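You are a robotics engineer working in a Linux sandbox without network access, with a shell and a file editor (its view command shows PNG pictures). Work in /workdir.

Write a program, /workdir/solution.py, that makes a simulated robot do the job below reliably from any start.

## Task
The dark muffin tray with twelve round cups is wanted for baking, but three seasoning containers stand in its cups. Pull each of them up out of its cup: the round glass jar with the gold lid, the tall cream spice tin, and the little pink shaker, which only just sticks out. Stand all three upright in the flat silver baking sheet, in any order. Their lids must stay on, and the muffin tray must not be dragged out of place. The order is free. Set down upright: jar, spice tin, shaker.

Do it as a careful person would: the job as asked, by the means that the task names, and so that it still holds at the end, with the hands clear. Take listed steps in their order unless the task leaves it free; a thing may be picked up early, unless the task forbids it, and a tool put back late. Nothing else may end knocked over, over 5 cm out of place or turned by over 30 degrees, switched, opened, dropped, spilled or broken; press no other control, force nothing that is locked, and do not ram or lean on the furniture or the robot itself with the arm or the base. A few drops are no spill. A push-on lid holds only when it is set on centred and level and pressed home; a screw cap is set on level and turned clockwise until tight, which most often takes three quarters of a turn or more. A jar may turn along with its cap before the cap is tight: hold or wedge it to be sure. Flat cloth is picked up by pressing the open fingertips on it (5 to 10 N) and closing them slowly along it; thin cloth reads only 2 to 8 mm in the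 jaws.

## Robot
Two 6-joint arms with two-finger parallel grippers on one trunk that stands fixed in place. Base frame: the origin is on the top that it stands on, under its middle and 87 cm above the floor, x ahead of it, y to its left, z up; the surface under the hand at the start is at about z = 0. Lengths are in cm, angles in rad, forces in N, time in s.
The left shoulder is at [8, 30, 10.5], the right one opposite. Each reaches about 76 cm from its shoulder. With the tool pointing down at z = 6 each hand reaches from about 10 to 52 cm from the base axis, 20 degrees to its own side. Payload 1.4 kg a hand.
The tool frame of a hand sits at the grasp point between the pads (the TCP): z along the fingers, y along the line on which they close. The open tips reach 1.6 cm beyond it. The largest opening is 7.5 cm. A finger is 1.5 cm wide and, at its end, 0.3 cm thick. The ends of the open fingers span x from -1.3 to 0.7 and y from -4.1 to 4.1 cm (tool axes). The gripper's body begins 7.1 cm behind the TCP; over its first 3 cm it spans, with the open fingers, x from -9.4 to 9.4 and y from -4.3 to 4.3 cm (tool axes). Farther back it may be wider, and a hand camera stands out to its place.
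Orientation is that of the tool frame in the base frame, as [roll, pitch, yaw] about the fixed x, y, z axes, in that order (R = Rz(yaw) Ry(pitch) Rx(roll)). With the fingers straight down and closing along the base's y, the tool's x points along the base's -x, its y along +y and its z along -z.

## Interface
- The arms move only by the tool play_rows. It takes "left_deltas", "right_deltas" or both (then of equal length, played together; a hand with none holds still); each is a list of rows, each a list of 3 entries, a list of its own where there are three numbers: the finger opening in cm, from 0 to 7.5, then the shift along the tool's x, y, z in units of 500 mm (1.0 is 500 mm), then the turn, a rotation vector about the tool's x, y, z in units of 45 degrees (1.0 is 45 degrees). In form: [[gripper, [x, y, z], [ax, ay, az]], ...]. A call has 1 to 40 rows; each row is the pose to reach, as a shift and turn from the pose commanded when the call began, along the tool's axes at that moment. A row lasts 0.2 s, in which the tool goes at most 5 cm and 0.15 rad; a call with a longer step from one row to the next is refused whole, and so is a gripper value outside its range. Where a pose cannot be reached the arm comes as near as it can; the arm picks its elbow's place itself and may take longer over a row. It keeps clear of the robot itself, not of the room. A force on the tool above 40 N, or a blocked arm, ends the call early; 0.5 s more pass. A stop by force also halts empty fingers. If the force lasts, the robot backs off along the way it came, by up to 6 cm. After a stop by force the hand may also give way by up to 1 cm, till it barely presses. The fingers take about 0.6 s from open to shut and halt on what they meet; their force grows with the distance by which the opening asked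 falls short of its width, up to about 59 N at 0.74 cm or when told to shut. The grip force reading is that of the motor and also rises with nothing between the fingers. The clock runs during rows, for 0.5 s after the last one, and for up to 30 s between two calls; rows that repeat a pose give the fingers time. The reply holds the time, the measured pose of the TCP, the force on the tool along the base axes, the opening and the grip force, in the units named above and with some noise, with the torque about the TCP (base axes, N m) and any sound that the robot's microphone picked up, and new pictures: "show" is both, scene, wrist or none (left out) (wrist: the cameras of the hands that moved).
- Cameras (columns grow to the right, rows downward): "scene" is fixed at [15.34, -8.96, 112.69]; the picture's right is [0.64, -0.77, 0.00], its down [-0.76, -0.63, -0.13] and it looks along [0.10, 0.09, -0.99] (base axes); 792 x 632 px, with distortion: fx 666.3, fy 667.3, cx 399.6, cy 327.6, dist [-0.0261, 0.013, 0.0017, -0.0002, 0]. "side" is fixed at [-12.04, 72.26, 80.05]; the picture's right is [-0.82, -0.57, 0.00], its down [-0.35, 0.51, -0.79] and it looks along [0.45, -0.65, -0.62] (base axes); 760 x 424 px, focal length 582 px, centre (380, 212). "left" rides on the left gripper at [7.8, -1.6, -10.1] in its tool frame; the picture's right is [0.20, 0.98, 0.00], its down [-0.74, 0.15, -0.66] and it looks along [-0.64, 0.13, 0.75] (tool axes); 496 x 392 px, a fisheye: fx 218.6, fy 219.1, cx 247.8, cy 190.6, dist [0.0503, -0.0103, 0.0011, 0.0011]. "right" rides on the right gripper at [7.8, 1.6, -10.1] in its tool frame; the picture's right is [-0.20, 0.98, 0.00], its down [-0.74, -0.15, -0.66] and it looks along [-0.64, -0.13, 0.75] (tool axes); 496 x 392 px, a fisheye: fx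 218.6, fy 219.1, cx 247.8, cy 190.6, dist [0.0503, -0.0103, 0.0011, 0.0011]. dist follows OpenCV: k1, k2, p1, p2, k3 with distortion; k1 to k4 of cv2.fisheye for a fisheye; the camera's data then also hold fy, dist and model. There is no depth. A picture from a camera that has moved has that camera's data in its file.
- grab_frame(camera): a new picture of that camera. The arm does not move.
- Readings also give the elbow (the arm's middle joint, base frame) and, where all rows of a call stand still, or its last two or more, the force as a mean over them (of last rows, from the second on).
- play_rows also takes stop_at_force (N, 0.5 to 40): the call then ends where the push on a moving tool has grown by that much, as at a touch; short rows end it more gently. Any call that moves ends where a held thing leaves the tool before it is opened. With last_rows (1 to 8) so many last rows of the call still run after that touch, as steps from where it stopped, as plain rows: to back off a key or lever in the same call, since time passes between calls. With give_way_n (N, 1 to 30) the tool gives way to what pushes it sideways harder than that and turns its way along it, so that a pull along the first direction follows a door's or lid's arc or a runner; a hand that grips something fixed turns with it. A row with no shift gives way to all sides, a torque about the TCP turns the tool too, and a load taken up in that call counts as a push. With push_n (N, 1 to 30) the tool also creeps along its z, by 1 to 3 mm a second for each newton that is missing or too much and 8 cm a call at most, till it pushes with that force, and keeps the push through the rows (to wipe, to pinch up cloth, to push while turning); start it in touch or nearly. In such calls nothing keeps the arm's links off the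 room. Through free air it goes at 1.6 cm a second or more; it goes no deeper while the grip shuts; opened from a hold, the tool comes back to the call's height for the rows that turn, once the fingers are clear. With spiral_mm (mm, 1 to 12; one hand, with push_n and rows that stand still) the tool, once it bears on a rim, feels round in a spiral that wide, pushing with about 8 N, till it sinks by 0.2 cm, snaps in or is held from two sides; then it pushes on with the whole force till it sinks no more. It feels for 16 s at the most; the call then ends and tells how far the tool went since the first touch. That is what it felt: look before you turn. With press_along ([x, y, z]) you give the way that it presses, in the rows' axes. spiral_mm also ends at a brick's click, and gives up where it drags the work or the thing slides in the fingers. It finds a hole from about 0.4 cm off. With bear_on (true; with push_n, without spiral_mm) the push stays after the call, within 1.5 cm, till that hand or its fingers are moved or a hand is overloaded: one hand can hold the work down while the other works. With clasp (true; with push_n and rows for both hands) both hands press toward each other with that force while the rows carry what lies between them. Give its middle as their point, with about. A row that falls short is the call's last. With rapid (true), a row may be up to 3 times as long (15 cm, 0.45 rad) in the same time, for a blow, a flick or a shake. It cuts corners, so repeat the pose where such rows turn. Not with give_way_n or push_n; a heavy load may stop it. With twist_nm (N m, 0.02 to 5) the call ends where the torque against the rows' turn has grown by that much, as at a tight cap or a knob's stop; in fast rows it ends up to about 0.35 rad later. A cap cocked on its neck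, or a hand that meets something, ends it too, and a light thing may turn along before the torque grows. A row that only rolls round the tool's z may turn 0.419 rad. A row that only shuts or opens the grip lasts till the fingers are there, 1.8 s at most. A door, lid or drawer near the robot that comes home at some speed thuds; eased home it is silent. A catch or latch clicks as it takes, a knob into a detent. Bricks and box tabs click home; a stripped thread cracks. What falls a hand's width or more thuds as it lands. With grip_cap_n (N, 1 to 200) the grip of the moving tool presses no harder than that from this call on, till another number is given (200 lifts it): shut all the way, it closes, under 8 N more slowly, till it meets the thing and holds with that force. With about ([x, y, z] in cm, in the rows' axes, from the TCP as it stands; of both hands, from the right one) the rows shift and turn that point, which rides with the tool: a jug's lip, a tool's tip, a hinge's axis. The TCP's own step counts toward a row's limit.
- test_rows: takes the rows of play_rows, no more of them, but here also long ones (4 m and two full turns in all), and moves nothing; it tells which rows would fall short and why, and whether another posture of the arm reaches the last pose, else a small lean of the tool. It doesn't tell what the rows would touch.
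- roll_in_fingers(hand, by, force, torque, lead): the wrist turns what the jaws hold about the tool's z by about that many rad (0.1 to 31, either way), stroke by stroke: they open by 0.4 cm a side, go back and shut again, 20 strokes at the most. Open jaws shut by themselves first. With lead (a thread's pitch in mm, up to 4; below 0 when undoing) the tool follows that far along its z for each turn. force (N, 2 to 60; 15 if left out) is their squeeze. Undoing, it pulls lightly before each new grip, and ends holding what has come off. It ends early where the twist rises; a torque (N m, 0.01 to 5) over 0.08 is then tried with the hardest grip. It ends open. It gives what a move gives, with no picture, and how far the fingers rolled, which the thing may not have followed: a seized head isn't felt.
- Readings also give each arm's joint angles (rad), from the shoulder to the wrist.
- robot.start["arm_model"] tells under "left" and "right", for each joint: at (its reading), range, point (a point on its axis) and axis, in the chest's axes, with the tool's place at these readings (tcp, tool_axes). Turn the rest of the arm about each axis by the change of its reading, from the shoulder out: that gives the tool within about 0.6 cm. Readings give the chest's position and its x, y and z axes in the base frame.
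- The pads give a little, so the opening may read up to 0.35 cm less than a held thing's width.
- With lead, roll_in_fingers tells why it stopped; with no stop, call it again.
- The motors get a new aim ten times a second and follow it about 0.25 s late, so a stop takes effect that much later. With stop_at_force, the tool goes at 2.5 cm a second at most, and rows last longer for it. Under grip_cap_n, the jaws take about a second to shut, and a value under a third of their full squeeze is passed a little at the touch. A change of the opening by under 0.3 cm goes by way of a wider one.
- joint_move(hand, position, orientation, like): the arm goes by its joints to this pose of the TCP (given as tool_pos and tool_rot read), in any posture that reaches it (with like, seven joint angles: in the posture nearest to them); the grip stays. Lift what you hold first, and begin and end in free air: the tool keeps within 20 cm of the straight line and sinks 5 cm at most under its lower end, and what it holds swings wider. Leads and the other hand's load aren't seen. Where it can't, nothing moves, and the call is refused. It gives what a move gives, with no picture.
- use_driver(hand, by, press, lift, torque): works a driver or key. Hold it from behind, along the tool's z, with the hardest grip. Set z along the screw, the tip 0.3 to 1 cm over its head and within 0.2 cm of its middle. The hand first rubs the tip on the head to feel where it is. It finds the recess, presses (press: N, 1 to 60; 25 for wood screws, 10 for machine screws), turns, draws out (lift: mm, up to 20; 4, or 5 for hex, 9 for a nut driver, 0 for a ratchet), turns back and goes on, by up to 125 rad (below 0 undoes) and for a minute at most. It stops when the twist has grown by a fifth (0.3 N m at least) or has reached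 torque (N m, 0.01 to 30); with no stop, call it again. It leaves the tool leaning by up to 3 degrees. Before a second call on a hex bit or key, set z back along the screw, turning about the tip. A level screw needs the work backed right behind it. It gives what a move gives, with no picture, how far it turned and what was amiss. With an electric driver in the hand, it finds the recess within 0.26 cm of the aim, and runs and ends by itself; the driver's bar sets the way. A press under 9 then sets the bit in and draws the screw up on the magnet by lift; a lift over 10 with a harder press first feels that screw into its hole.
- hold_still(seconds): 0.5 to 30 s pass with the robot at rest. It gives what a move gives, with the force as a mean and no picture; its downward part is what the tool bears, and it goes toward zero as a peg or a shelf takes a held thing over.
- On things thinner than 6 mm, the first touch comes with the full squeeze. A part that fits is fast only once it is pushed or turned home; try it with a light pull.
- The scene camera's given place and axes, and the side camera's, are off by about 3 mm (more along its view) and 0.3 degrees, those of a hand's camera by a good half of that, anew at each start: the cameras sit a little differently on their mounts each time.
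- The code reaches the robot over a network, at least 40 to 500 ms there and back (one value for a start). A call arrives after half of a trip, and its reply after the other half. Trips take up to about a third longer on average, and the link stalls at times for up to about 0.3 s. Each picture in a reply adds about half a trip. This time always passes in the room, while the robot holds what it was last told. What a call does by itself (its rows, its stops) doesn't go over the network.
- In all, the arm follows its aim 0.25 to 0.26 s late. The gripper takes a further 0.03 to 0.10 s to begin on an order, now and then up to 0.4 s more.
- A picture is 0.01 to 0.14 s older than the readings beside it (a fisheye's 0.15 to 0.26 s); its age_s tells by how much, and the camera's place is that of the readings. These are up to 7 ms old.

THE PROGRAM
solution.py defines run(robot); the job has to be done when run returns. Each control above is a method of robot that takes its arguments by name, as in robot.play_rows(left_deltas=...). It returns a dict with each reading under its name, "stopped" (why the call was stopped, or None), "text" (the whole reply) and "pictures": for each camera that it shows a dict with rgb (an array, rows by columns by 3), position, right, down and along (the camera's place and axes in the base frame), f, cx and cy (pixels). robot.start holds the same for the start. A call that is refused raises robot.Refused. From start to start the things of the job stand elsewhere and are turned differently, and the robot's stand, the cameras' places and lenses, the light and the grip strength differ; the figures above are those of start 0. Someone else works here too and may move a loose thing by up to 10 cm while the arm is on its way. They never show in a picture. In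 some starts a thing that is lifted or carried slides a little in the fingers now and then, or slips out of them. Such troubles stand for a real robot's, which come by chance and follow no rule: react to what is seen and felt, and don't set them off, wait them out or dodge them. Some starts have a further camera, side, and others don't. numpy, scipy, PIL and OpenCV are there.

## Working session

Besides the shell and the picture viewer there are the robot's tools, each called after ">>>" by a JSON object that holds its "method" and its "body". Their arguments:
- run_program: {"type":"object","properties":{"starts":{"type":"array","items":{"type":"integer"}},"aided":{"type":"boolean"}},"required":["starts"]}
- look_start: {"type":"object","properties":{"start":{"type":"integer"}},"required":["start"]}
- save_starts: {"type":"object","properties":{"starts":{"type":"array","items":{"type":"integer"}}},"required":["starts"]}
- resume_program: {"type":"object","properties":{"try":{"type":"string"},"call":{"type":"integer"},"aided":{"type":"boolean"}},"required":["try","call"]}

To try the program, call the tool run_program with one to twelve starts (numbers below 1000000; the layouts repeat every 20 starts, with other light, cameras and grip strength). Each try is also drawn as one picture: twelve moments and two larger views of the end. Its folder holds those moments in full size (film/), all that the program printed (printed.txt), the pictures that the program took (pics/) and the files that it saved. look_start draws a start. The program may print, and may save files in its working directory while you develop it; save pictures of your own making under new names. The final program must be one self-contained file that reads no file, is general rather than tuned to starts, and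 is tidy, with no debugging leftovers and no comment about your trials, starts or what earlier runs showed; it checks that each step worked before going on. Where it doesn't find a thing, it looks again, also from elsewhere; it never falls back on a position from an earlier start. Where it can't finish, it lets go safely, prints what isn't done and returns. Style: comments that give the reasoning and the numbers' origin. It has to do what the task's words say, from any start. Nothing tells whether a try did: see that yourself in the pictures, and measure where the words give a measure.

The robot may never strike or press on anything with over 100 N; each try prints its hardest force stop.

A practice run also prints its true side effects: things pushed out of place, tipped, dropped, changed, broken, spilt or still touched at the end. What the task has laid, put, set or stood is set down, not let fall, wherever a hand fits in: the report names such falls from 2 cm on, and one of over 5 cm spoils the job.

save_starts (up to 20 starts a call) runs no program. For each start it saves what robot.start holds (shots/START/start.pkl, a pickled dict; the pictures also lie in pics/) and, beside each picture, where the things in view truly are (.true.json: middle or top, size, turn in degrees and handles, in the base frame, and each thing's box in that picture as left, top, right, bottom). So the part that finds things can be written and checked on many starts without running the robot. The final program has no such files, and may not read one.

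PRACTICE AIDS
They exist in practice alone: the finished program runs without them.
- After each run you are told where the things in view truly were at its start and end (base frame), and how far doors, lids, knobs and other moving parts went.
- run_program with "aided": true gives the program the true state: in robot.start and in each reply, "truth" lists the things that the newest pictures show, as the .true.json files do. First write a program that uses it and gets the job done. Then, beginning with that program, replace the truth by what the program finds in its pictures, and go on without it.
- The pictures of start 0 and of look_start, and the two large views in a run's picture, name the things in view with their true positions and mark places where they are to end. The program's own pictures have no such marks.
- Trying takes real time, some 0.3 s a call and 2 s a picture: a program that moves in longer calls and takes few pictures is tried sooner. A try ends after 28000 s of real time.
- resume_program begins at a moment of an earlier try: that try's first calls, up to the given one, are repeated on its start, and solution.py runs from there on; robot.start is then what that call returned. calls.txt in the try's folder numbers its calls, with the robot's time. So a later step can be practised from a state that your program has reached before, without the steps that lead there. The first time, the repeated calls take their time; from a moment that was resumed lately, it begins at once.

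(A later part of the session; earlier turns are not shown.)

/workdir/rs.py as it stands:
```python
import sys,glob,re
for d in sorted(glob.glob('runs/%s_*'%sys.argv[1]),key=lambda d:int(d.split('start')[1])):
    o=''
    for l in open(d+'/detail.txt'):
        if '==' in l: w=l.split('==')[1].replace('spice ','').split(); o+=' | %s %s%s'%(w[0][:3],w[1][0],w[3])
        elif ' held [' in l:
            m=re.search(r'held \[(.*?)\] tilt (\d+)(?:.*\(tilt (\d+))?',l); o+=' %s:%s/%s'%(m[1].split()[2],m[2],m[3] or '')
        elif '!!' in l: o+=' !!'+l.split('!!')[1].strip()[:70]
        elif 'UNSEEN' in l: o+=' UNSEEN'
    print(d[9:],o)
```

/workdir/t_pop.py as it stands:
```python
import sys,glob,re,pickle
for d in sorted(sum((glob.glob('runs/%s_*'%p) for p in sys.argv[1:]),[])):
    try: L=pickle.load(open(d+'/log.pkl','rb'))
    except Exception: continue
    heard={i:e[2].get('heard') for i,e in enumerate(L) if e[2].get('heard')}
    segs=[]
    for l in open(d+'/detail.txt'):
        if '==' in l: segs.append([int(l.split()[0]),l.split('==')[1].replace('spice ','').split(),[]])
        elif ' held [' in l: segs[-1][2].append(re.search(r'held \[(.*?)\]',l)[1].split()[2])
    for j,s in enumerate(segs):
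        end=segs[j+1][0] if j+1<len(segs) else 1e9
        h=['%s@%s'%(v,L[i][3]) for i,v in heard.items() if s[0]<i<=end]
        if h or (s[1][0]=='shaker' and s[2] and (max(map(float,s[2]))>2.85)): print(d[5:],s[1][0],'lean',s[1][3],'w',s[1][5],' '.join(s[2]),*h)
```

>>> {"method": "run_program", "body": {"starts": [110,4,39,134,140,102,146,24,153,1], "aided": true}}

```text
start 110: the program ran to its end; ended at 246 s after 104 calls; force stops 0; side effects: none; picture: runs/030_start110/film.png
truly, at the start (base frame, cm): clove jar middle [21.8, 13.3, 7.9], turned 180.0 degrees; baking sheet top [41.3, 52.7, 0.4], turned -136.0 degrees; flowered spice tin middle [38.3, 5.3, 7.5], turned -180.0 degrees; salt shaker middle [30.0, 21.3, 2.5], turned 180.0 degrees; salt shaker lid middle [30.0, 21.3, 4.9], turned 180.0 degrees; clove jar lid middle [22.0, 13.3, 12.4], turned 180.0 degrees; spice tin lid middle [38.3, 5.3, 12.4], turned -180.0 degrees; muffin tin middle [30.0, 9.3, 1.6], turned -90.0 degrees; baking tray middle [41.3, 52.7, 0.9], turned -136.0 degrees
truly, at the end (base frame, cm): clove jar middle [42.8, 53.9, 5.3], turned -102.0 degrees; baking sheet top [41.3, 52.7, 0.4], turned -136.0 degrees; flowered spice tin middle [31.6, 46.7, 5.0], turned -147.0 degrees; salt shaker middle [36.2, 38.3, 2.5], turned 165.0 degrees; spice tin lid middle [31.6, 46.7, 9.8], turned -147.0 degrees; clove jar lid middle [42.8, 53.9, 9.8], turned -102.0 degrees; salt shaker lid middle [36.2, 38.3, 4.9], turned 165.0 degrees; baking tray middle [41.3, 52.7, 0.9], turned -136.0 degrees

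start 4: the program ran to its end; ended at 276 s after 93 calls; force stops 0; side effects: none; picture: runs/030_start4/film.png
truly, at the start (base frame, cm): clove jar middle [25.7, -11.0, 7.9], turned 180.0 degrees; baking sheet top [35.9, 23.4, 0.4], turned -5.0 degrees; flowered spice tin middle [42.2, -19.0, 7.5], turned -180.0 degrees; salt shaker middle [33.9, -3.0, 2.5], turned 180.0 degrees; spice tin lid middle [42.2, -19.0, 12.4], turned -180.0 degrees; baking tray middle [35.9, 23.4, 0.9], turned -5.0 degrees; muffin tin middle [33.9, -15.0, 1.6], turned -90.0 degrees; clove jar lid middle [25.9, -11.0, 12.4], turned 180.0 degrees; salt shaker lid middle [33.9, -3.0, 4.9], turned 180.0 degrees
truly, at the end (base frame, cm): clove jar middle [25.0, 24.0, 5.3], turned -137.0 degrees; baking sheet top [35.9, 23.4, 0.4], turned -5.0 degrees; flowered spice tin middle [36.7, 19.0, 5.0], turned -106.0 degrees; salt shaker middle [41.5, 28.0, 2.5], turned 146.0 degrees; clove jar lid middle [25.0, 24.0, 9.8], turned -137.0 degrees

start 39: the program ran to its end; ended at 243 s after 94 calls; force stops 0; side effects: none; picture: runs/030_start39/film.png
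truly, at the start (base frame, cm): clove jar middle [21.8, -19.1, 7.9], turned 180.0 degrees; baking sheet top [40.5, 15.3, 0.4], turned 164.0 degrees; flowered spice tin middle [38.3, -27.1, 7.5], turned -180.0 degrees; salt shaker middle [30.0, -11.1, 2.5], turned 180.0 degrees; spice tin lid middle [38.3, -27.1, 12.4], turned -180.0 degrees; muffin tin middle [30.0, -23.1, 1.6], turned -90.0 degrees; clove jar lid middle [22.0, -19.1, 12.4], turned 180.0 degrees; baking tray middle [40.5, 15.3, 0.9], turned 164.0 degrees; salt shaker lid middle [30.0, -11.1, 4.9], turned 180.0 degrees
truly, at the end (base frame, cm): clove jar middle [33.2, 19.2, 5.3], turned -132.0 degrees; baking sheet top [40.5, 15.3, 0.4], turned 164.0 degrees; flowered spice tin middle [40.8, 10.4, 5.0], turned -130.0 degrees; salt shaker middle [25.7, 11.2, 2.5], turned -57.0 degrees; muffin tin middle [30.0, -23.1, 1.6], turned -90.0 degrees

start 134: the program ran to its end; ended at 337 s after 122 calls; force stops 0; side effects: none; picture: runs/030_start134/film.png
truly, at the start (base frame, cm): clove jar middle [25.5, -11.0, 7.9], turned 180.0 degrees; baking sheet top [38.5, 30.2, 0.4], turned -36.0 degrees; flowered spice tin middle [42.0, -19.0, 7.5], turned -180.0 degrees; salt shaker middle [33.7, -3.0, 2.5], turned 180.0 degrees; spice tin lid middle [42.0, -19.0, 12.4], turned -180.0 degrees; baking tray middle [38.5, 30.2, 0.9], turned -36.0 degrees; muffin tin middle [33.7, -15.0, 1.6], turned -90.0 degrees; clove jar lid middle [25.7, -11.0, 12.4], turned 180.0 degrees; salt shaker lid middle [33.7, -3.0, 4.9], turned 180.0 degrees
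truly, at the end (base frame, cm): clove jar middle [34.7, 27.9, 5.3], turned -78.0 degrees; baking sheet top [38.5, 30.2, 0.4], turned -36.0 degrees; flowered spice tin middle [42.2, 19.9, 5.0], turned -127.0 degrees; salt shaker middle [23.8, 32.0, 2.5], turned -130.0 degrees; salt shaker lid middle [23.8, 32.0, 4.9], turned -130.0 degrees; clove jar lid middle [34.7, 27.9, 9.8], turned -78.0 degrees
Trouble: the jar has slid down too far to be carried on.

start 140: the program ran to its end; ended at 294 s after 96 calls; force stops 0; side effects: none; picture: runs/030_start140/film.png
truly, at the start (base frame, cm): clove jar middle [21.8, -13.1, 7.9], turned 180.0 degrees; baking sheet top [39.0, 28.7, 0.4], turned 30.0 degrees; flowered spice tin middle [38.3, -21.1, 7.5], turned -180.0 degrees; salt shaker middle [30.0, -5.1, 2.5], turned 180.0 degrees; spice tin lid middle [38.3, -21.1, 12.4], turned -180.0 degrees; baking tray middle [39.0, 28.7, 0.9], turned 30.0 degrees; muffin tin middle [30.0, -17.1, 1.6], turned -90.0 degrees; clove jar lid middle [22.0, -13.1, 12.4], turned 180.0 degrees; salt shaker lid middle [30.0, -5.1, 4.9], turned 180.0 degrees
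truly, at the end (base frame, cm): clove jar middle [39.6, 25.2, 5.3], turned -118.0 degrees; baking sheet top [39.0, 28.7, 0.4], turned 30.0 degrees; flowered spice tin middle [31.9, 16.6, 5.0], turned -120.0 degrees; salt shaker middle [28.7, 25.3, 2.5], turned 107.0 degrees; salt shaker lid middle [28.7, 25.3, 4.9], turned 107.0 degrees

start 102: the program ran to its end; ended at 236 s after 96 calls; force stops 0; side effects: none; picture: runs/030_start102/film.png
truly, at the start (base frame, cm): clove jar middle [44.0, 11.0, 7.9], turned 0.0 degrees; baking sheet top [30.9, -26.0, 0.4], turned -100.0 degrees; flowered spice tin middle [27.5, 19.0, 7.5], turned 0.0 degrees; salt shaker middle [35.8, 3.0, 2.5], turned 0.0 degrees; baking tray middle [30.9, -26.0, 0.9], turned -100.0 degrees; spice tin lid middle [27.5, 19.0, 12.4], turned 0.0 degrees; clove jar lid middle [43.8, 11.0, 12.4], turned 0.0 degrees; muffin tin middle [35.8, 15.0, 1.6], turned 90.0 degrees; salt shaker lid middle [35.8, 3.0, 4.9], turned 0.0 degrees
truly, at the end (base frame, cm): clove jar middle [28.8, -30.1, 5.3], turned 18.0 degrees; baking sheet top [30.9, -26.0, 0.4], turned -100.0 degrees; flowered spice tin middle [28.7, -15.1, 5.0], turned -64.0 degrees; salt shaker middle [36.9, -22.5, 2.5], turned 14.0 degrees; clove jar lid middle [28.8, -30.1, 9.8], turned 18.0 degrees; baking tray middle [30.9, -26.0, 0.9], turned -100.0 degrees

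start 146: the program ran to its end; ended at 259 s after 102 calls; force stops 0; side effects: none; picture: runs/030_start146/film.png
truly, at the start (base frame, cm): clove jar middle [32.4, -6.0, 7.9], turned 180.0 degrees; baking sheet top [36.9, 30.0, 0.4], turned -8.0 degrees; flowered spice tin middle [48.9, -14.0, 7.5], turned -180.0 degrees; salt shaker middle [40.6, 2.0, 2.5], turned 180.0 degrees; baking tray middle [36.9, 30.0, 0.9], turned -8.0 degrees; spice tin lid middle [48.9, -14.0, 12.4], turned -180.0 degrees; muffin tin middle [40.6, -10.0, 1.6], turned -90.0 degrees; clove jar lid middle [32.6, -6.0, 12.4], turned 180.0 degrees; salt shaker lid middle [40.6, 2.0, 4.9], turned 180.0 degrees
truly, at the end (base frame, cm): clove jar middle [35.4, 30.2, 5.3], turned -117.0 degrees; baking sheet top [36.9, 30.0, 0.4], turned -8.0 degrees; flowered spice tin middle [26.0, 26.4, 5.0], turned -109.0 degrees; salt shaker middle [42.6, 21.1, 2.5], turned -134.0 degrees; spice tin lid middle [26.0, 26.4, 9.8], turned -109.0 degrees; clove jar lid middle [35.4, 30.2, 9.8], turned -117.0 degrees; baking tray middle [36.9, 30.0, 0.9], turned -8.0 degrees

start 24: the program ran to its end; ended at 267 s after 91 calls; force stops 0; side effects: none; picture: runs/030_start24/film.png
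truly, at the start (base frame, cm): clove jar middle [25.7, -11.0, 7.9], turned 180.0 degrees; baking sheet top [35.9, 23.4, 0.4], turned -5.0 degrees; flowered spice tin middle [42.2, -19.0, 7.5], turned -180.0 degrees; salt shaker middle [33.9, -3.0, 2.5], turned 180.0 degrees; spice tin lid middle [42.2, -19.0, 12.4], turned -180.0 degrees; baking tray middle [35.9, 23.4, 0.9], turned -5.0 degrees; muffin tin middle [33.9, -15.0, 1.6], turned -90.0 degrees; clove jar lid middle [25.9, -11.0, 12.4], turned 180.0 degrees; salt shaker lid middle [33.9, -3.0, 4.9], turned 180.0 degrees
truly, at the end (base frame, cm): clove jar middle [25.2, 26.4, 5.3], turned -133.0 degrees; baking sheet top [35.9, 23.4, 0.4], turned -5.0 degrees; flowered spice tin middle [28.8, 17.4, 5.0], turned -85.0 degrees; salt shaker middle [35.9, 23.5, 2.5], turned 167.0 degrees; clove jar lid middle [25.2, 26.4, 9.8], turned -133.0 degrees

start 153: the program ran to its end; ended at 305 s after 124 calls; force stops 0; side effects: none; picture: runs/030_start153/film.png
truly, at the start (base frame, cm): clove jar middle [21.8, -31.0, 7.9], turned 180.0 degrees; baking sheet top [46.0, 1.1, 0.4], turned -179.0 degrees; flowered spice tin middle [38.3, -39.0, 7.5], turned -180.0 degrees; salt shaker middle [30.0, -23.0, 2.5], turned 180.0 degrees; spice tin lid middle [38.3, -39.0, 12.4], turned -180.0 degrees; salt shaker lid middle [30.0, -23.0, 4.9], turned 180.0 degrees; muffin tin middle [30.0, -35.0, 1.6], turned -90.0 degrees; clove jar lid middle [22.0, -31.0, 12.4], turned 180.0 degrees; baking tray middle [46.0, 1.1, 0.9], turned -179.0 degrees
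truly, at the end (base frame, cm): clove jar middle [35.7, 5.0, 5.3], turned -140.0 degrees; baking sheet top [46.0, 1.1, 0.4], turned -179.0 degrees; flowered spice tin middle [44.5, -3.7, 5.0], turned -145.0 degrees; salt shaker middle [32.9, -7.4, 2.5], turned -94.0 degrees; muffin tin middle [30.0, -35.0, 1.6], turned -90.0 degrees
Trouble: the jar has slid down too far to be carried on.

start 1: the program ran to its end; ended at 326 s after 128 calls; force stops 0; side effects: none; picture: runs/030_start1/film.png
truly, at the start (base frame, cm): clove jar middle [27.8, -6.0, 7.9], turned 180.0 degrees; baking sheet top [43.6, 31.9, 0.4], turned -35.0 degrees; flowered spice tin middle [44.3, -14.0, 7.5], turned -180.0 degrees; salt shaker middle [36.0, 2.0, 2.5], turned 180.0 degrees; baking tray middle [43.6, 31.9, 0.9], turned -35.0 degrees; spice tin lid middle [44.3, -14.0, 12.4], turned -180.0 degrees; muffin tin middle [36.0, -10.0, 1.6], turned -90.0 degrees; clove jar lid middle [28.0, -6.0, 12.4], turned 180.0 degrees; salt shaker lid middle [36.0, 2.0, 4.9], turned 180.0 degrees
truly, at the end (base frame, cm): clove jar middle [29.9, 34.1, 5.3], turned -41.0 degrees; baking sheet top [43.6, 31.9, 0.4], turned -35.0 degrees; flowered spice tin middle [40.1, 29.1, 5.0], turned -168.0 degrees; salt shaker middle [48.5, 22.4, 2.5], turned -174.0 degrees; clove jar lid middle [29.9, 34.1, 9.8], turned -41.0 degrees; spice tin lid middle [40.1, 29.1, 9.8], turned -168.0 degrees
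Trouble: the jar has slid down too far to be carried on.
```

```bash
cd /workdir && export OMP_NUM_THREADS=1 && python rs.py 030 && python t_pop.py 030; python rs.py 029 | grep -E "^(110|4|39|134|140|102|146|24|153|1) "; cat rd.py | head -40
```

```text
start1  | tin l50 2.8:0/0 2.9:1/0 2.8:0/0 2.8:0/0 2.8:0/0 2.8:0/1 2.8:1/2 | jar l38 5.:2/2 7.5:1/0 !!Trouble: the jar has slid down too far to be carried on. 7.6:0/0 7.6:0/0 7.6:0/0 7.8:1/0 7.8:1/0 | jar r13 4.8:74/73 4.9:52/49 4.9:36/33 4.9:23/19 4.9:13/9 4.6:7/0 4.6:7/1 4.7:6/1 | sha l10 2.6:2/0 2.8:0/2 2.8:0/3
start4  | jar r38 5.:2/2 5.:1/2 5.:0/1 4.8:4/1 4.8:5/1 5.:2/0 | tin r36 3.:0/0 2.9:0/0 3.:1/0 3.:1/0 2.7:1/0 2.7:0/0 | sha l18 2.6:2/0 3.1:1/3 3.2:3/5 3.2:3/5
start24  | sha l14 2.5:2/0 2.6:1/0 2.6:0/2 2.6:1/2 | jar r42 4.9:2/2 4.9:1/2 4.9:0/1 4.8:6/0 4.7:4/1 4.9:1/1 | tin r29 3.2:0/2 3.1:0/2 2.9:0/2 3.:1/2 3.:2/4 3.:3/0
start39  | tin r25 3.1:0/0 3.:0/0 3.:0/0 3.:1/0 3.:0/0 3.:0/0 | jar l44 5.2:1/1 5.2:1/2 5.2:1/1 5.2:1/1 5.:2/1 5.:1/0 5.1:2/0 5.:3/1 | sha r19 2.6:1/0 3.:0/0 3.:0/1
start102  | tin l29 3.3:1/0 3.:1/1 3.:0/2 3.3:3/4 3.3:0/3 | jar r46 4.6:3/1 4.6:2/0 4.6:1/0 4.6:1/0 4.6:1/0 4.4:3/0 4.4:2/1 4.6:1/0 | sha r15 2.6:2/0 2.6:1/0 2.6:0/2 2.7:1/2
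start110  | tin l30 4.9:0/1 4.9:1/1 4.8:2/1 4.8:2/1 5.4:5/0 5.4:0/0 5.6:3/0 5.5:2/0 | jar l37 6.9:7/10 7.:9/10 7.:9/9 7.:8/7 7.:6/6 7.:4/5 6.9:1/4 6.9:0/3 6.9:1/1 7.:1/0 | sha l9 2.6:1/0 2.7:0/0 2.7:1/0
start134  | jar l43 5.1:2/2 10.2:2/1 !!Trouble: the jar has slid down too far to be carried on. 10.2:2/1 10.1:2/1 10.1:0/0 10.2:0/1 | jar r23 4.5:72/73 4.4:48/48 4.5:31/31 4.3:20/20 4.4:10/11 4.1:0/2 4.4:1/0 | tin r40 3.1:0/0 3.:1/0 3.2:1/1 3.1:0/1 3.1:0/1 3.1:0/1 | sha l15 2.6:1/3 2.7:2/3 3.1:0/7 3.2:0/7
start140  | jar l39 5.:2/2 4.9:2/2 5.:2/1 5.:1/1 4.8:4/1 4.7:5/1 5.:2/1 | sha l14 2.5:2/0 2.7:1/1 2.7:1/3 2.6:1/3 | tin r30 3.2:3/3 3.2:3/2 3.2:3/1 3.4:1/0 3.5:0/0 3.4:0/0
start146  | jar l44 4.9:3/2 5.:2/2 4.9:1/1 4.9:1/1 4.9:1/0 4.9:2/1 | tin r39 4.8:8/13 4.8:9/13 4.8:9/12 5.2:4/8 5.1:2/7 4.9:1/5 5.5:0/5 5.5:0/6 5.5:1/5 | sha l15 2.5:2/0 2.6:1/0 2.6:0/1
start153  | tin r20 3.4:2/1 3.4:2/0 3.4:1/0 3.4:0/0 3.4:0/0 3.4:0/0 | sha r10 2.4:1/0 2.4:0/0 2.4:0/0 | jar l50 5.:3/2 7.4:1/0 !!Trouble: the jar has slid down too far to be carried on. 7.4:1/0 7.4:1/0 7.4:0/0 7.4:0/0 | jar l58 5.:13/12 5.:11/10 5.:10/8 5.:5/4 4.8:4/0 5.3:2/1
030_start134 shaker lean 15 w 2.8 2.6 2.7 3.1 3.2
030_start39 shaker lean 19 w 2.8 2.6 3. 3.
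030_start4 shaker lean 18 w 2.8 2.6 3.1 3.2 3.2
import sys,glob,re
# compact story of a run
for d in sorted(glob.glob('runs/%s*'%sys.argv[1]),key=lambda d:int(d.split('start')[1])):
    print('---',d[5:]); o=''
    for l in open(d+'/detail.txt'):
        l=re.sub(r'\s+',' ',l.strip()).replace('spice ','').replace('[ ','[').replace(' ]',']').replace('TRUE ',''); w=l.split(' ',2)
        if len(w)<3: print(l); continue
        m=re.search(r'd\[(.*?)\] ang (\d+)',l); bad=m and (max(abs(float(x)) for x in m[1].split())>1.2 or int(m[2])>12)
        if '==' in l: print(o); o=w[0]+' '+w[2]
        elif '!!' in l: o+=' |'+w[0]+w[2].replace('Trouble: ','').replace('the ','')[2:60]
        elif w[2].startswith('close') or (bad and not w[2].startswith('quick') and 'tilt' in l and not w[2].startswith('held') and w[1]!='survey'): o+=' |'+w[0]+' '+w[2]
        elif bad and w[2].startswith('held'): o+=' |'+w[0]+' held '+m[0]
        elif 'UNSEEN' in l: o+=' UNSEEN'
    print(o)
```

```bash
cd /workdir && export OMP_NUM_THREADS=1 && grep -n "" runs/030_start1/detail.txt | sed -n 18,70p | cut -c1-220; echo; grep -n "" runs/030_start134/detail.txt | sed -n 1,45p | cut -c1-220
```

```text
18: 12 pre    look 0.78 [-0.14 -0.18 -0.5 ] [ 0.4 -0.2 -0.4]
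19: 12 pre    thing q 0.46 TRUE d[-0.   0.   0.1] ang 0 (tilt 0)
20: 13 mid    l t81 [ 39.3 -14.2   9.9] err [ 0.12 -0.12  0.36] 1.2 F [2.7, -6.0, 1.6] op 6.5 g 0.1  
21: 14 mid    look 0.83 [-0.14 -0.21  0.24] [-0.1  0.1 -0.3]
22: 14 mid    thing q 0.41 TRUE d[0.  0.  0.1] ang 0 (tilt 0)
23: 15 in     l t83 [ 42.6 -14.    6.6] err [-0.07  0.07 -0.07] 0.2 F [-3.0, 4.8, -1.7] op 6.5 g 0.0  
24: 16 in     l t85 [ 43.4 -14.    6.1] err [ 0.   -0.    0.04] 0.2 F [-3.6, 5.9, -0.8] op 6.5 g 0.1  
25: 17 grip   l t87 [ 43.5 -14.    6.1] err [0.12 0.03 0.06] 0.4 F [-4.1, 5.6, 1.3] op 3.45 g 58.9  
26: 18 lift   l t88 [ 43.5 -14.    9.5] err [ 0.02 -0.05 -0.05] 0.6 F [-3.9, 6.0, -2.1] op 3.44 g 58.7  
27: 19 lift   held [-1.3  0.   2.8] tilt 0 TRUE d[0.1 0.1 0.2] ang 0 (tilt 0)
28: 20 carry  l t91 [51.3 -6.9  8.9] err [-0.22  0.07 -0.59] 1.1 F [5.8, -7.0, -0.4] op 3.44 g 58.2  
29: 21 carry  held [-1.3  0.   2.9] tilt 1 TRUE d[0.  0.2 0.2] ang 0 (tilt 0)
30: 22 carry  l t94 [55.6  1.8  8.8] err [-0.02 -0.06 -0.04] 0.3 F [5.5, -4.6, 0.5] op 3.44 g 58.4  
31: 23 carry  held [-1.4  0.   2.8] tilt 0 TRUE d[0.  0.2 0.2] ang 0 (tilt 0)
32: 24 carry  l t96 [54.1 13.8  8.4] err [ 0.06 -0.05 -0.07] 0.2 F [3.7, -1.8, -0.1] op 3.44 g 58.4  
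33: 25 carry  held [-1.3  0.   2.8] tilt 0 TRUE d[-0.1  0.3  0.1] ang 1 (tilt 0)
34: 26 carry  l t99 [48.2 22.3  8.2] err [0.   0.02 0.  ] 0.2 F [4.1, -1.7, -0.5] op 3.44 g 58.4  
35: 27 carry  held [-1.2  0.   2.8] tilt 0 TRUE d[-0.3  0.3  0.2] ang 1 (tilt 0)
36: 28 carry  l t102 [38.9 29.2  8.1] err [ 0.27 -0.04  0.15] 0.7 F [2.8, -1.2, -0.4] op 3.44 g 58.2  
37: 29 carry  held [-1.2  0.   2.8] tilt 0 TRUE d[-0.3  0.3  0.2] ang 1 (tilt 1)
38: 31 down   l t107 [38.5 29.3  4.7] err [-0.3   0.01 -0.11] 0.4 F [-0.3, -1.3, 2.3] op 3.43 g 57.8  
39: 32 down   l t108 [38.6 29.3  4.3] err [ 0.09 -0.01  0.04] 0.1 F [-0.9, -0.7, 1.9] op 3.43 g 58.2  
40: 33 down   l t109 [38.6 29.3  3.8] err [-0.01 -0.04 -0.06] 0.2 F [-0.8, -0.2, 0.9] op 3.43 g 58.1  
41: 34 down   l t110 [38.7 29.3  3.5] err [0.11 0.05 0.05] 0.3 F [0.2, -0.9, 1.7] op 3.43 g 58.2  
42: 35 down   l t112 [38.9 29.3  3.5] err [0.24 0.   0.4 ] 1.1 F [-1.2, -0.1, 4.1] op 3.43 g 57.5  
43: 36 down   held [-1.1  0.1  2.8] tilt 1 TRUE d[-0.5  0.3  0.2] ang 1 (tilt 2)
44: 37 down   l t114 [39.  29.3  3.5] err [ 0.02 -0.03  0.  ] 0.1 F [1.0, -0.5, 1.2] op 7.43 g 0.0  
45: 38 back   l t117 [31.2 27.4  9.2] err [-0.03  0.02 -0.3 ] 0.9 F [0.2, 1.9, -1.9] op 7.43 g 0.1  
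46: 39 survey l t122 [10.6 57.7 23.1] err [-0.29  0.09  0.06] 0.5 F [0.6, -1.9, -2.9] op 7.43 g 0.0  
47: 40 survey quick jar q 0.54 [28.1 -5.9  3. ] TRUE d[-0.  0. -0.] ang 0 (tilt 2)
48: 40 survey quick spice tin q 0.43 [40.7 29.1  0.4] TRUE d[ 0.1 -0.  -0. ] ang 0 (tilt 0)
49: 40 survey quick shaker q 0.59 [36.6  2.1  0.4] TRUE d[0.1 0.  0. ] ang 0 (tilt 0)
50: 40 survey tray [36.5 -9.9] sheet [44.2 32. ] -35
51: 40 survey    jar  [28.1 -5.9  3. ] tilt 2 TRUE d[-0.  0. -0.] ang 0 (tilt 2)
52: 40 survey    spice tin  [40.7 29.1  0.4] tilt 0 TRUE d[ 0.1 -0.  -0. ] ang 0 (tilt 0)
53: 40 survey    shaker  [36.6  2.1  0.4] tilt 0 TRUE d[0.1 0.  0. ] ang 0 (tilt 0)
54: 40 survey == jar left lean 38 w 6.2 
55: 41 pre    l t136 [24.1 -1.4 16.2] err [-0.13 -0.08  0.26] 0.4 F [0.6, -1.5, 1.0] op 7.43 g 0.1  
56: 43 pre    look 0.81 [ 0.17  0.34 -0.3 ] [0.2 0.1 0.1]
57: 43 pre    thing q 0.50 TRUE d[ 0.   0.  -0.1] ang 0 (tilt 2)
58: 44 mid    l t141 [26.  -3.4 12.4] err [-0.09 -0.07  0.12] 0.5 F [-0.6, 0.1, 2.2] op 7.43 g 0.1  
59: 45 mid    look 0.82 [-0.02 -0.08  0.03] [-0.1  0.  -0.2]
60: 45 mid    thing q 0.48 TRUE d[ 0.   0.1 -0.1] ang 0 (tilt 2)
61: 46 in     l t143 [28.1 -5.4  8.5] err [ 0.11  0.02 -0.18] 0.2 F [-1.9, 2.3, -1.5] op 7.43 g 0.0  
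62: 47 in     l t144 [28.3 -5.8  8. ] err [-0.13  0.08  0.07] 0.3 F [-1.0, 1.9, 0.1] op 7.43 g 0.1  
63: 48 grip   l t146 [28.3 -6.   8. ] err [ 0.   -0.17 -0.01] 0.2 F [-1.4, 3.4, -0.3] op 6.06 g 58.7  
64: 49 lift   l t148 [28.3 -5.7 10.3] err [ 0.01  0.23 -0.41] 0.5 F [0.1, 0.0, -3.6] op 6.06 g 58.8  
65: 50 lift   held [ 0.1 -0.1  5. ] tilt 2 TRUE d[-0.1  0.1  0.1] ang 1 (tilt 2)
66: 51 carry  l t150 [29.3  0.9 10.9] err [-0.02 -0.2   0.23] 0.9 F [2.2, -2.8, 2.0] op 6.03 g 57.6  
67: 52 carry  held [ 0.2 -0.2  7.5] tilt 1 TRUE d[-0.1  0.1  0.1] ang 1 (tilt 0)
68: 52 carry  !! Trouble: the jar has slid down too far to be carried on.
69: 53 carry  held [ 0.3 -0.2  7.6] tilt 0 TRUE d[-0.2  0.   0. ] ang 0 (tilt 0)
70: 54 lift   l t154 [29.2  1.  13. ] err [-0.05  0.11 -0.27] 0.3 F [0.3, -0.4, -3.4] op 6.02 g 59.0  

1:  1 survey l t7 [10.8 57.7 23.1] err [-0.12  0.08  0.09] 0.2 F [0.5, -0.3, -0.5] op 7.49 g 0.1  
2:  2 survey r t14 [ 10.8 -57.6  23. ] err [-0.07  0.    0.04] 0.4 F [0.9, -0.1, 0.1] op 7.49 g 0.1  
3:  3 survey quick jar q 0.53 [ 25.9 -11.2   3. ] TRUE d[ 0.   0.1 -0. ] ang 1 (tilt 2)
4:  3 survey quick spice tin q 0.54 [ 42.5 -19.2   3. ] TRUE d[-0.1  0.1  0.1] ang 0 (tilt 0)
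5:  3 survey quick shaker q 0.53 [34.2 -3.3  0.4] TRUE d[-0.  0.  0.] ang 0 (tilt 0)
6:  3 survey tray [ 34.2 -15.3] sheet [39.1 29.7] -35
7:  3 survey    jar  [ 25.9 -11.2   3. ] tilt 1 TRUE d[ 0.   0.1 -0. ] ang 1 (tilt 2)
8:  3 survey    spice tin  [ 42.5 -19.2   3. ] tilt 0 TRUE d[-0.1  0.1  0.1] ang 0 (tilt 0)
9:  3 survey    shaker  [34.2 -3.3  0.4] tilt 0 TRUE d[-0.  0.  0.] ang 0 (tilt 0)
10:  4 over   l t25 [26.  -2.4 23.1] err [-0.05 -0.16  0.14] 0.6 F [-2.7, 4.0, -4.7] op 7.49 g 0.1  
11:  5 over   look 0.85 [-0.29 -0.77  0.21] [-1.7 -1.6  1.2]
12:  6 over   l t33 [10.8 57.4 23.4] err [-0.1  -0.2   0.41] 0.3 F [0.2, -2.7, -1.2] op 7.49 g 0.1  
13:  7 over   r t39 [ 29.4 -18.   23. ] err [ 0.26 -0.01  0.02] 0.7 F [1.8, 1.6, 1.9] op 7.49 g 0.1  
14:  8 over   look 0.86 [ 0.   -0.32  0.  ] [ 1.4  1.8 -2.3]
15:  8 over   == jar left lean 43 w 6.2 
16:  9 over   r t64 [ 11.  -57.5  23.1] err [0.08 0.01 0.05] 0.4 F [0.2, -1.0, 2.4] op 7.49 g 0.1  
17: 10 pre    l t72 [22.7 -4.7 15.1] err [ 0.06  0.49 -0.11] 0.4 F [0.6, 0.1, 1.5] op 7.49 g 0.0  
18: 12 pre    look 0.82 [-0.08  0.32 -0.14] [-0.1  0.1 -0.1]
19: 12 pre    thing q 0.44 TRUE d[ 0.   0.  -0.1] ang 1 (tilt 2)
20: 13 mid    l t78 [24.3 -7.9 11.7] err [ 0.02  0.01 -0.14] 0.5 F [-1.8, 2.9, -0.4] op 7.49 g 0.1  
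21: 14 mid    look 0.80 [-0.02  0.05 -0.07] [ 0.1  0.4 -0.2]
22: 14 mid    thing q 0.39 TRUE d[ 0.   0.  -0.1] ang 0 (tilt 2)
23: 15 in     l t80 [ 25.8 -10.7   8.6] err [ 0.04 -0.   -0.11] 0.3 F [-2.2, 2.9, -0.2] op 7.49 g 0.0  
24: 16 in     l t82 [ 26.1 -11.3   8.1] err [-0.02 -0.05  0.12] 0.3 F [-0.8, 2.5, 0.4] op 7.49 g 0.0  
25: 17 grip   l t84 [ 26.  -11.4   8.1] err [-0.04 -0.11  0.06] 0.3 F [-1.0, 1.8, 0.6] op 6.08 g 52.5  
26: 18 lift   l t85 [ 26.  -11.2  10.2] err [-0.07  0.26 -0.48] 0.7 F [0.0, -0.8, -5.1] op 6.08 g 53.0  
27: 19 lift   held [-0.  -0.1  5.1] tilt 2 TRUE d[0.  0.  0.2] ang 0 (tilt 2)
28: 20 carry  l t88 [27.8 -6.7 13.5] err [ 0.13 -0.21  0.25] 0.7 F [1.3, -3.2, 0.3] op 6.04 g 52.4  
29: 21 carry  held [-0.4  0.6 10.2] tilt 2 TRUE d[ 0.1  0.1 -0. ] ang 1 (tilt 1)
30: 21 carry  !! Trouble: the jar has slid down too far to be carried on.
31: 22 carry  held [-0.4  0.6 10.2] tilt 2 TRUE d[ 0.1  0.1 -0.1] ang 1 (tilt 1)
32: 23 lift   l t92 [27.7 -6.5 15.5] err [-0.14  0.16 -0.35] 0.7 F [-0.2, 1.2, -4.0] op 6.04 g 52.8  
33: 24 lift   held [-0.4  0.5 10.1] tilt 2 TRUE d[-0.   0.1 -0. ] ang 1 (tilt 1)
34: 24 carry  new spot [ 26.  -11.3   3. ] 0
35: 25 carry  l t94 [ 25.7 -10.6  16. ] err [0.06 0.17 0.26] 0.4 F [-0.5, 1.8, -2.3] op 6.04 g 52.9  
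36: 26 carry  held [-0.4  0.5 10.1] tilt 0 TRUE d[-0.1  0.1  0. ] ang 0 (tilt 0)
37: 28 down   l t100 [ 25.6 -10.7  14.7] err [-0.05  0.11 -0.03] 0.5 F [1.0, 0.0, 1.0] op 6.04 g 52.9  
38: 29 down   l t101 [ 25.5 -10.8  14.3] err [-0.09 -0.1  -0.03] 0.1 F [0.3, -0.5, -0.3] op 6.04 g 53.4  
39: 30 down   l t102 [ 25.6 -10.8  13.9] err [ 0.09 -0.03  0.09] 0.1 F [0.1, 0.0, 0.6] op 6.04 g 52.7  
40: 31 down   l t103 [ 25.6 -10.8  13.5] err [ 0.01  0.04 -0.02] 0.0 F [0.1, 0.0, -0.2] op 6.04 g 52.4  
41: 32 down   l t104 [ 25.6 -10.8  13.4] err [ 0.01 -0.06  0.24] 0.2 F [-1.1, -0.8, 3.9] op 6.04 g 52.6  
42: 33 down   held [-0.4  0.6 10.2] tilt 0 TRUE d[-0.1  0.  -0.1] ang 1 (tilt 1)
43: 34 down   l t108 [ 25.6 -10.8  13.4] err [0.02 0.02 0.02] 0.1 F [-0.3, 0.0, 0.2] op 7.49 g 0.1  
44: 35 back   l t111 [22.7 -5.3 20.6] err [ 0.04 -0.49 -0.23] 1.3 F [1.2, -1.6, -1.3] op 7.49 g 0.0  
45: 36 survey l t119 [10.5 57.7 23.3] err [-0.34  0.13  0.26] 0.6 F [0.5, 1.3, 2.0] op 7.49 g 0.0  
```

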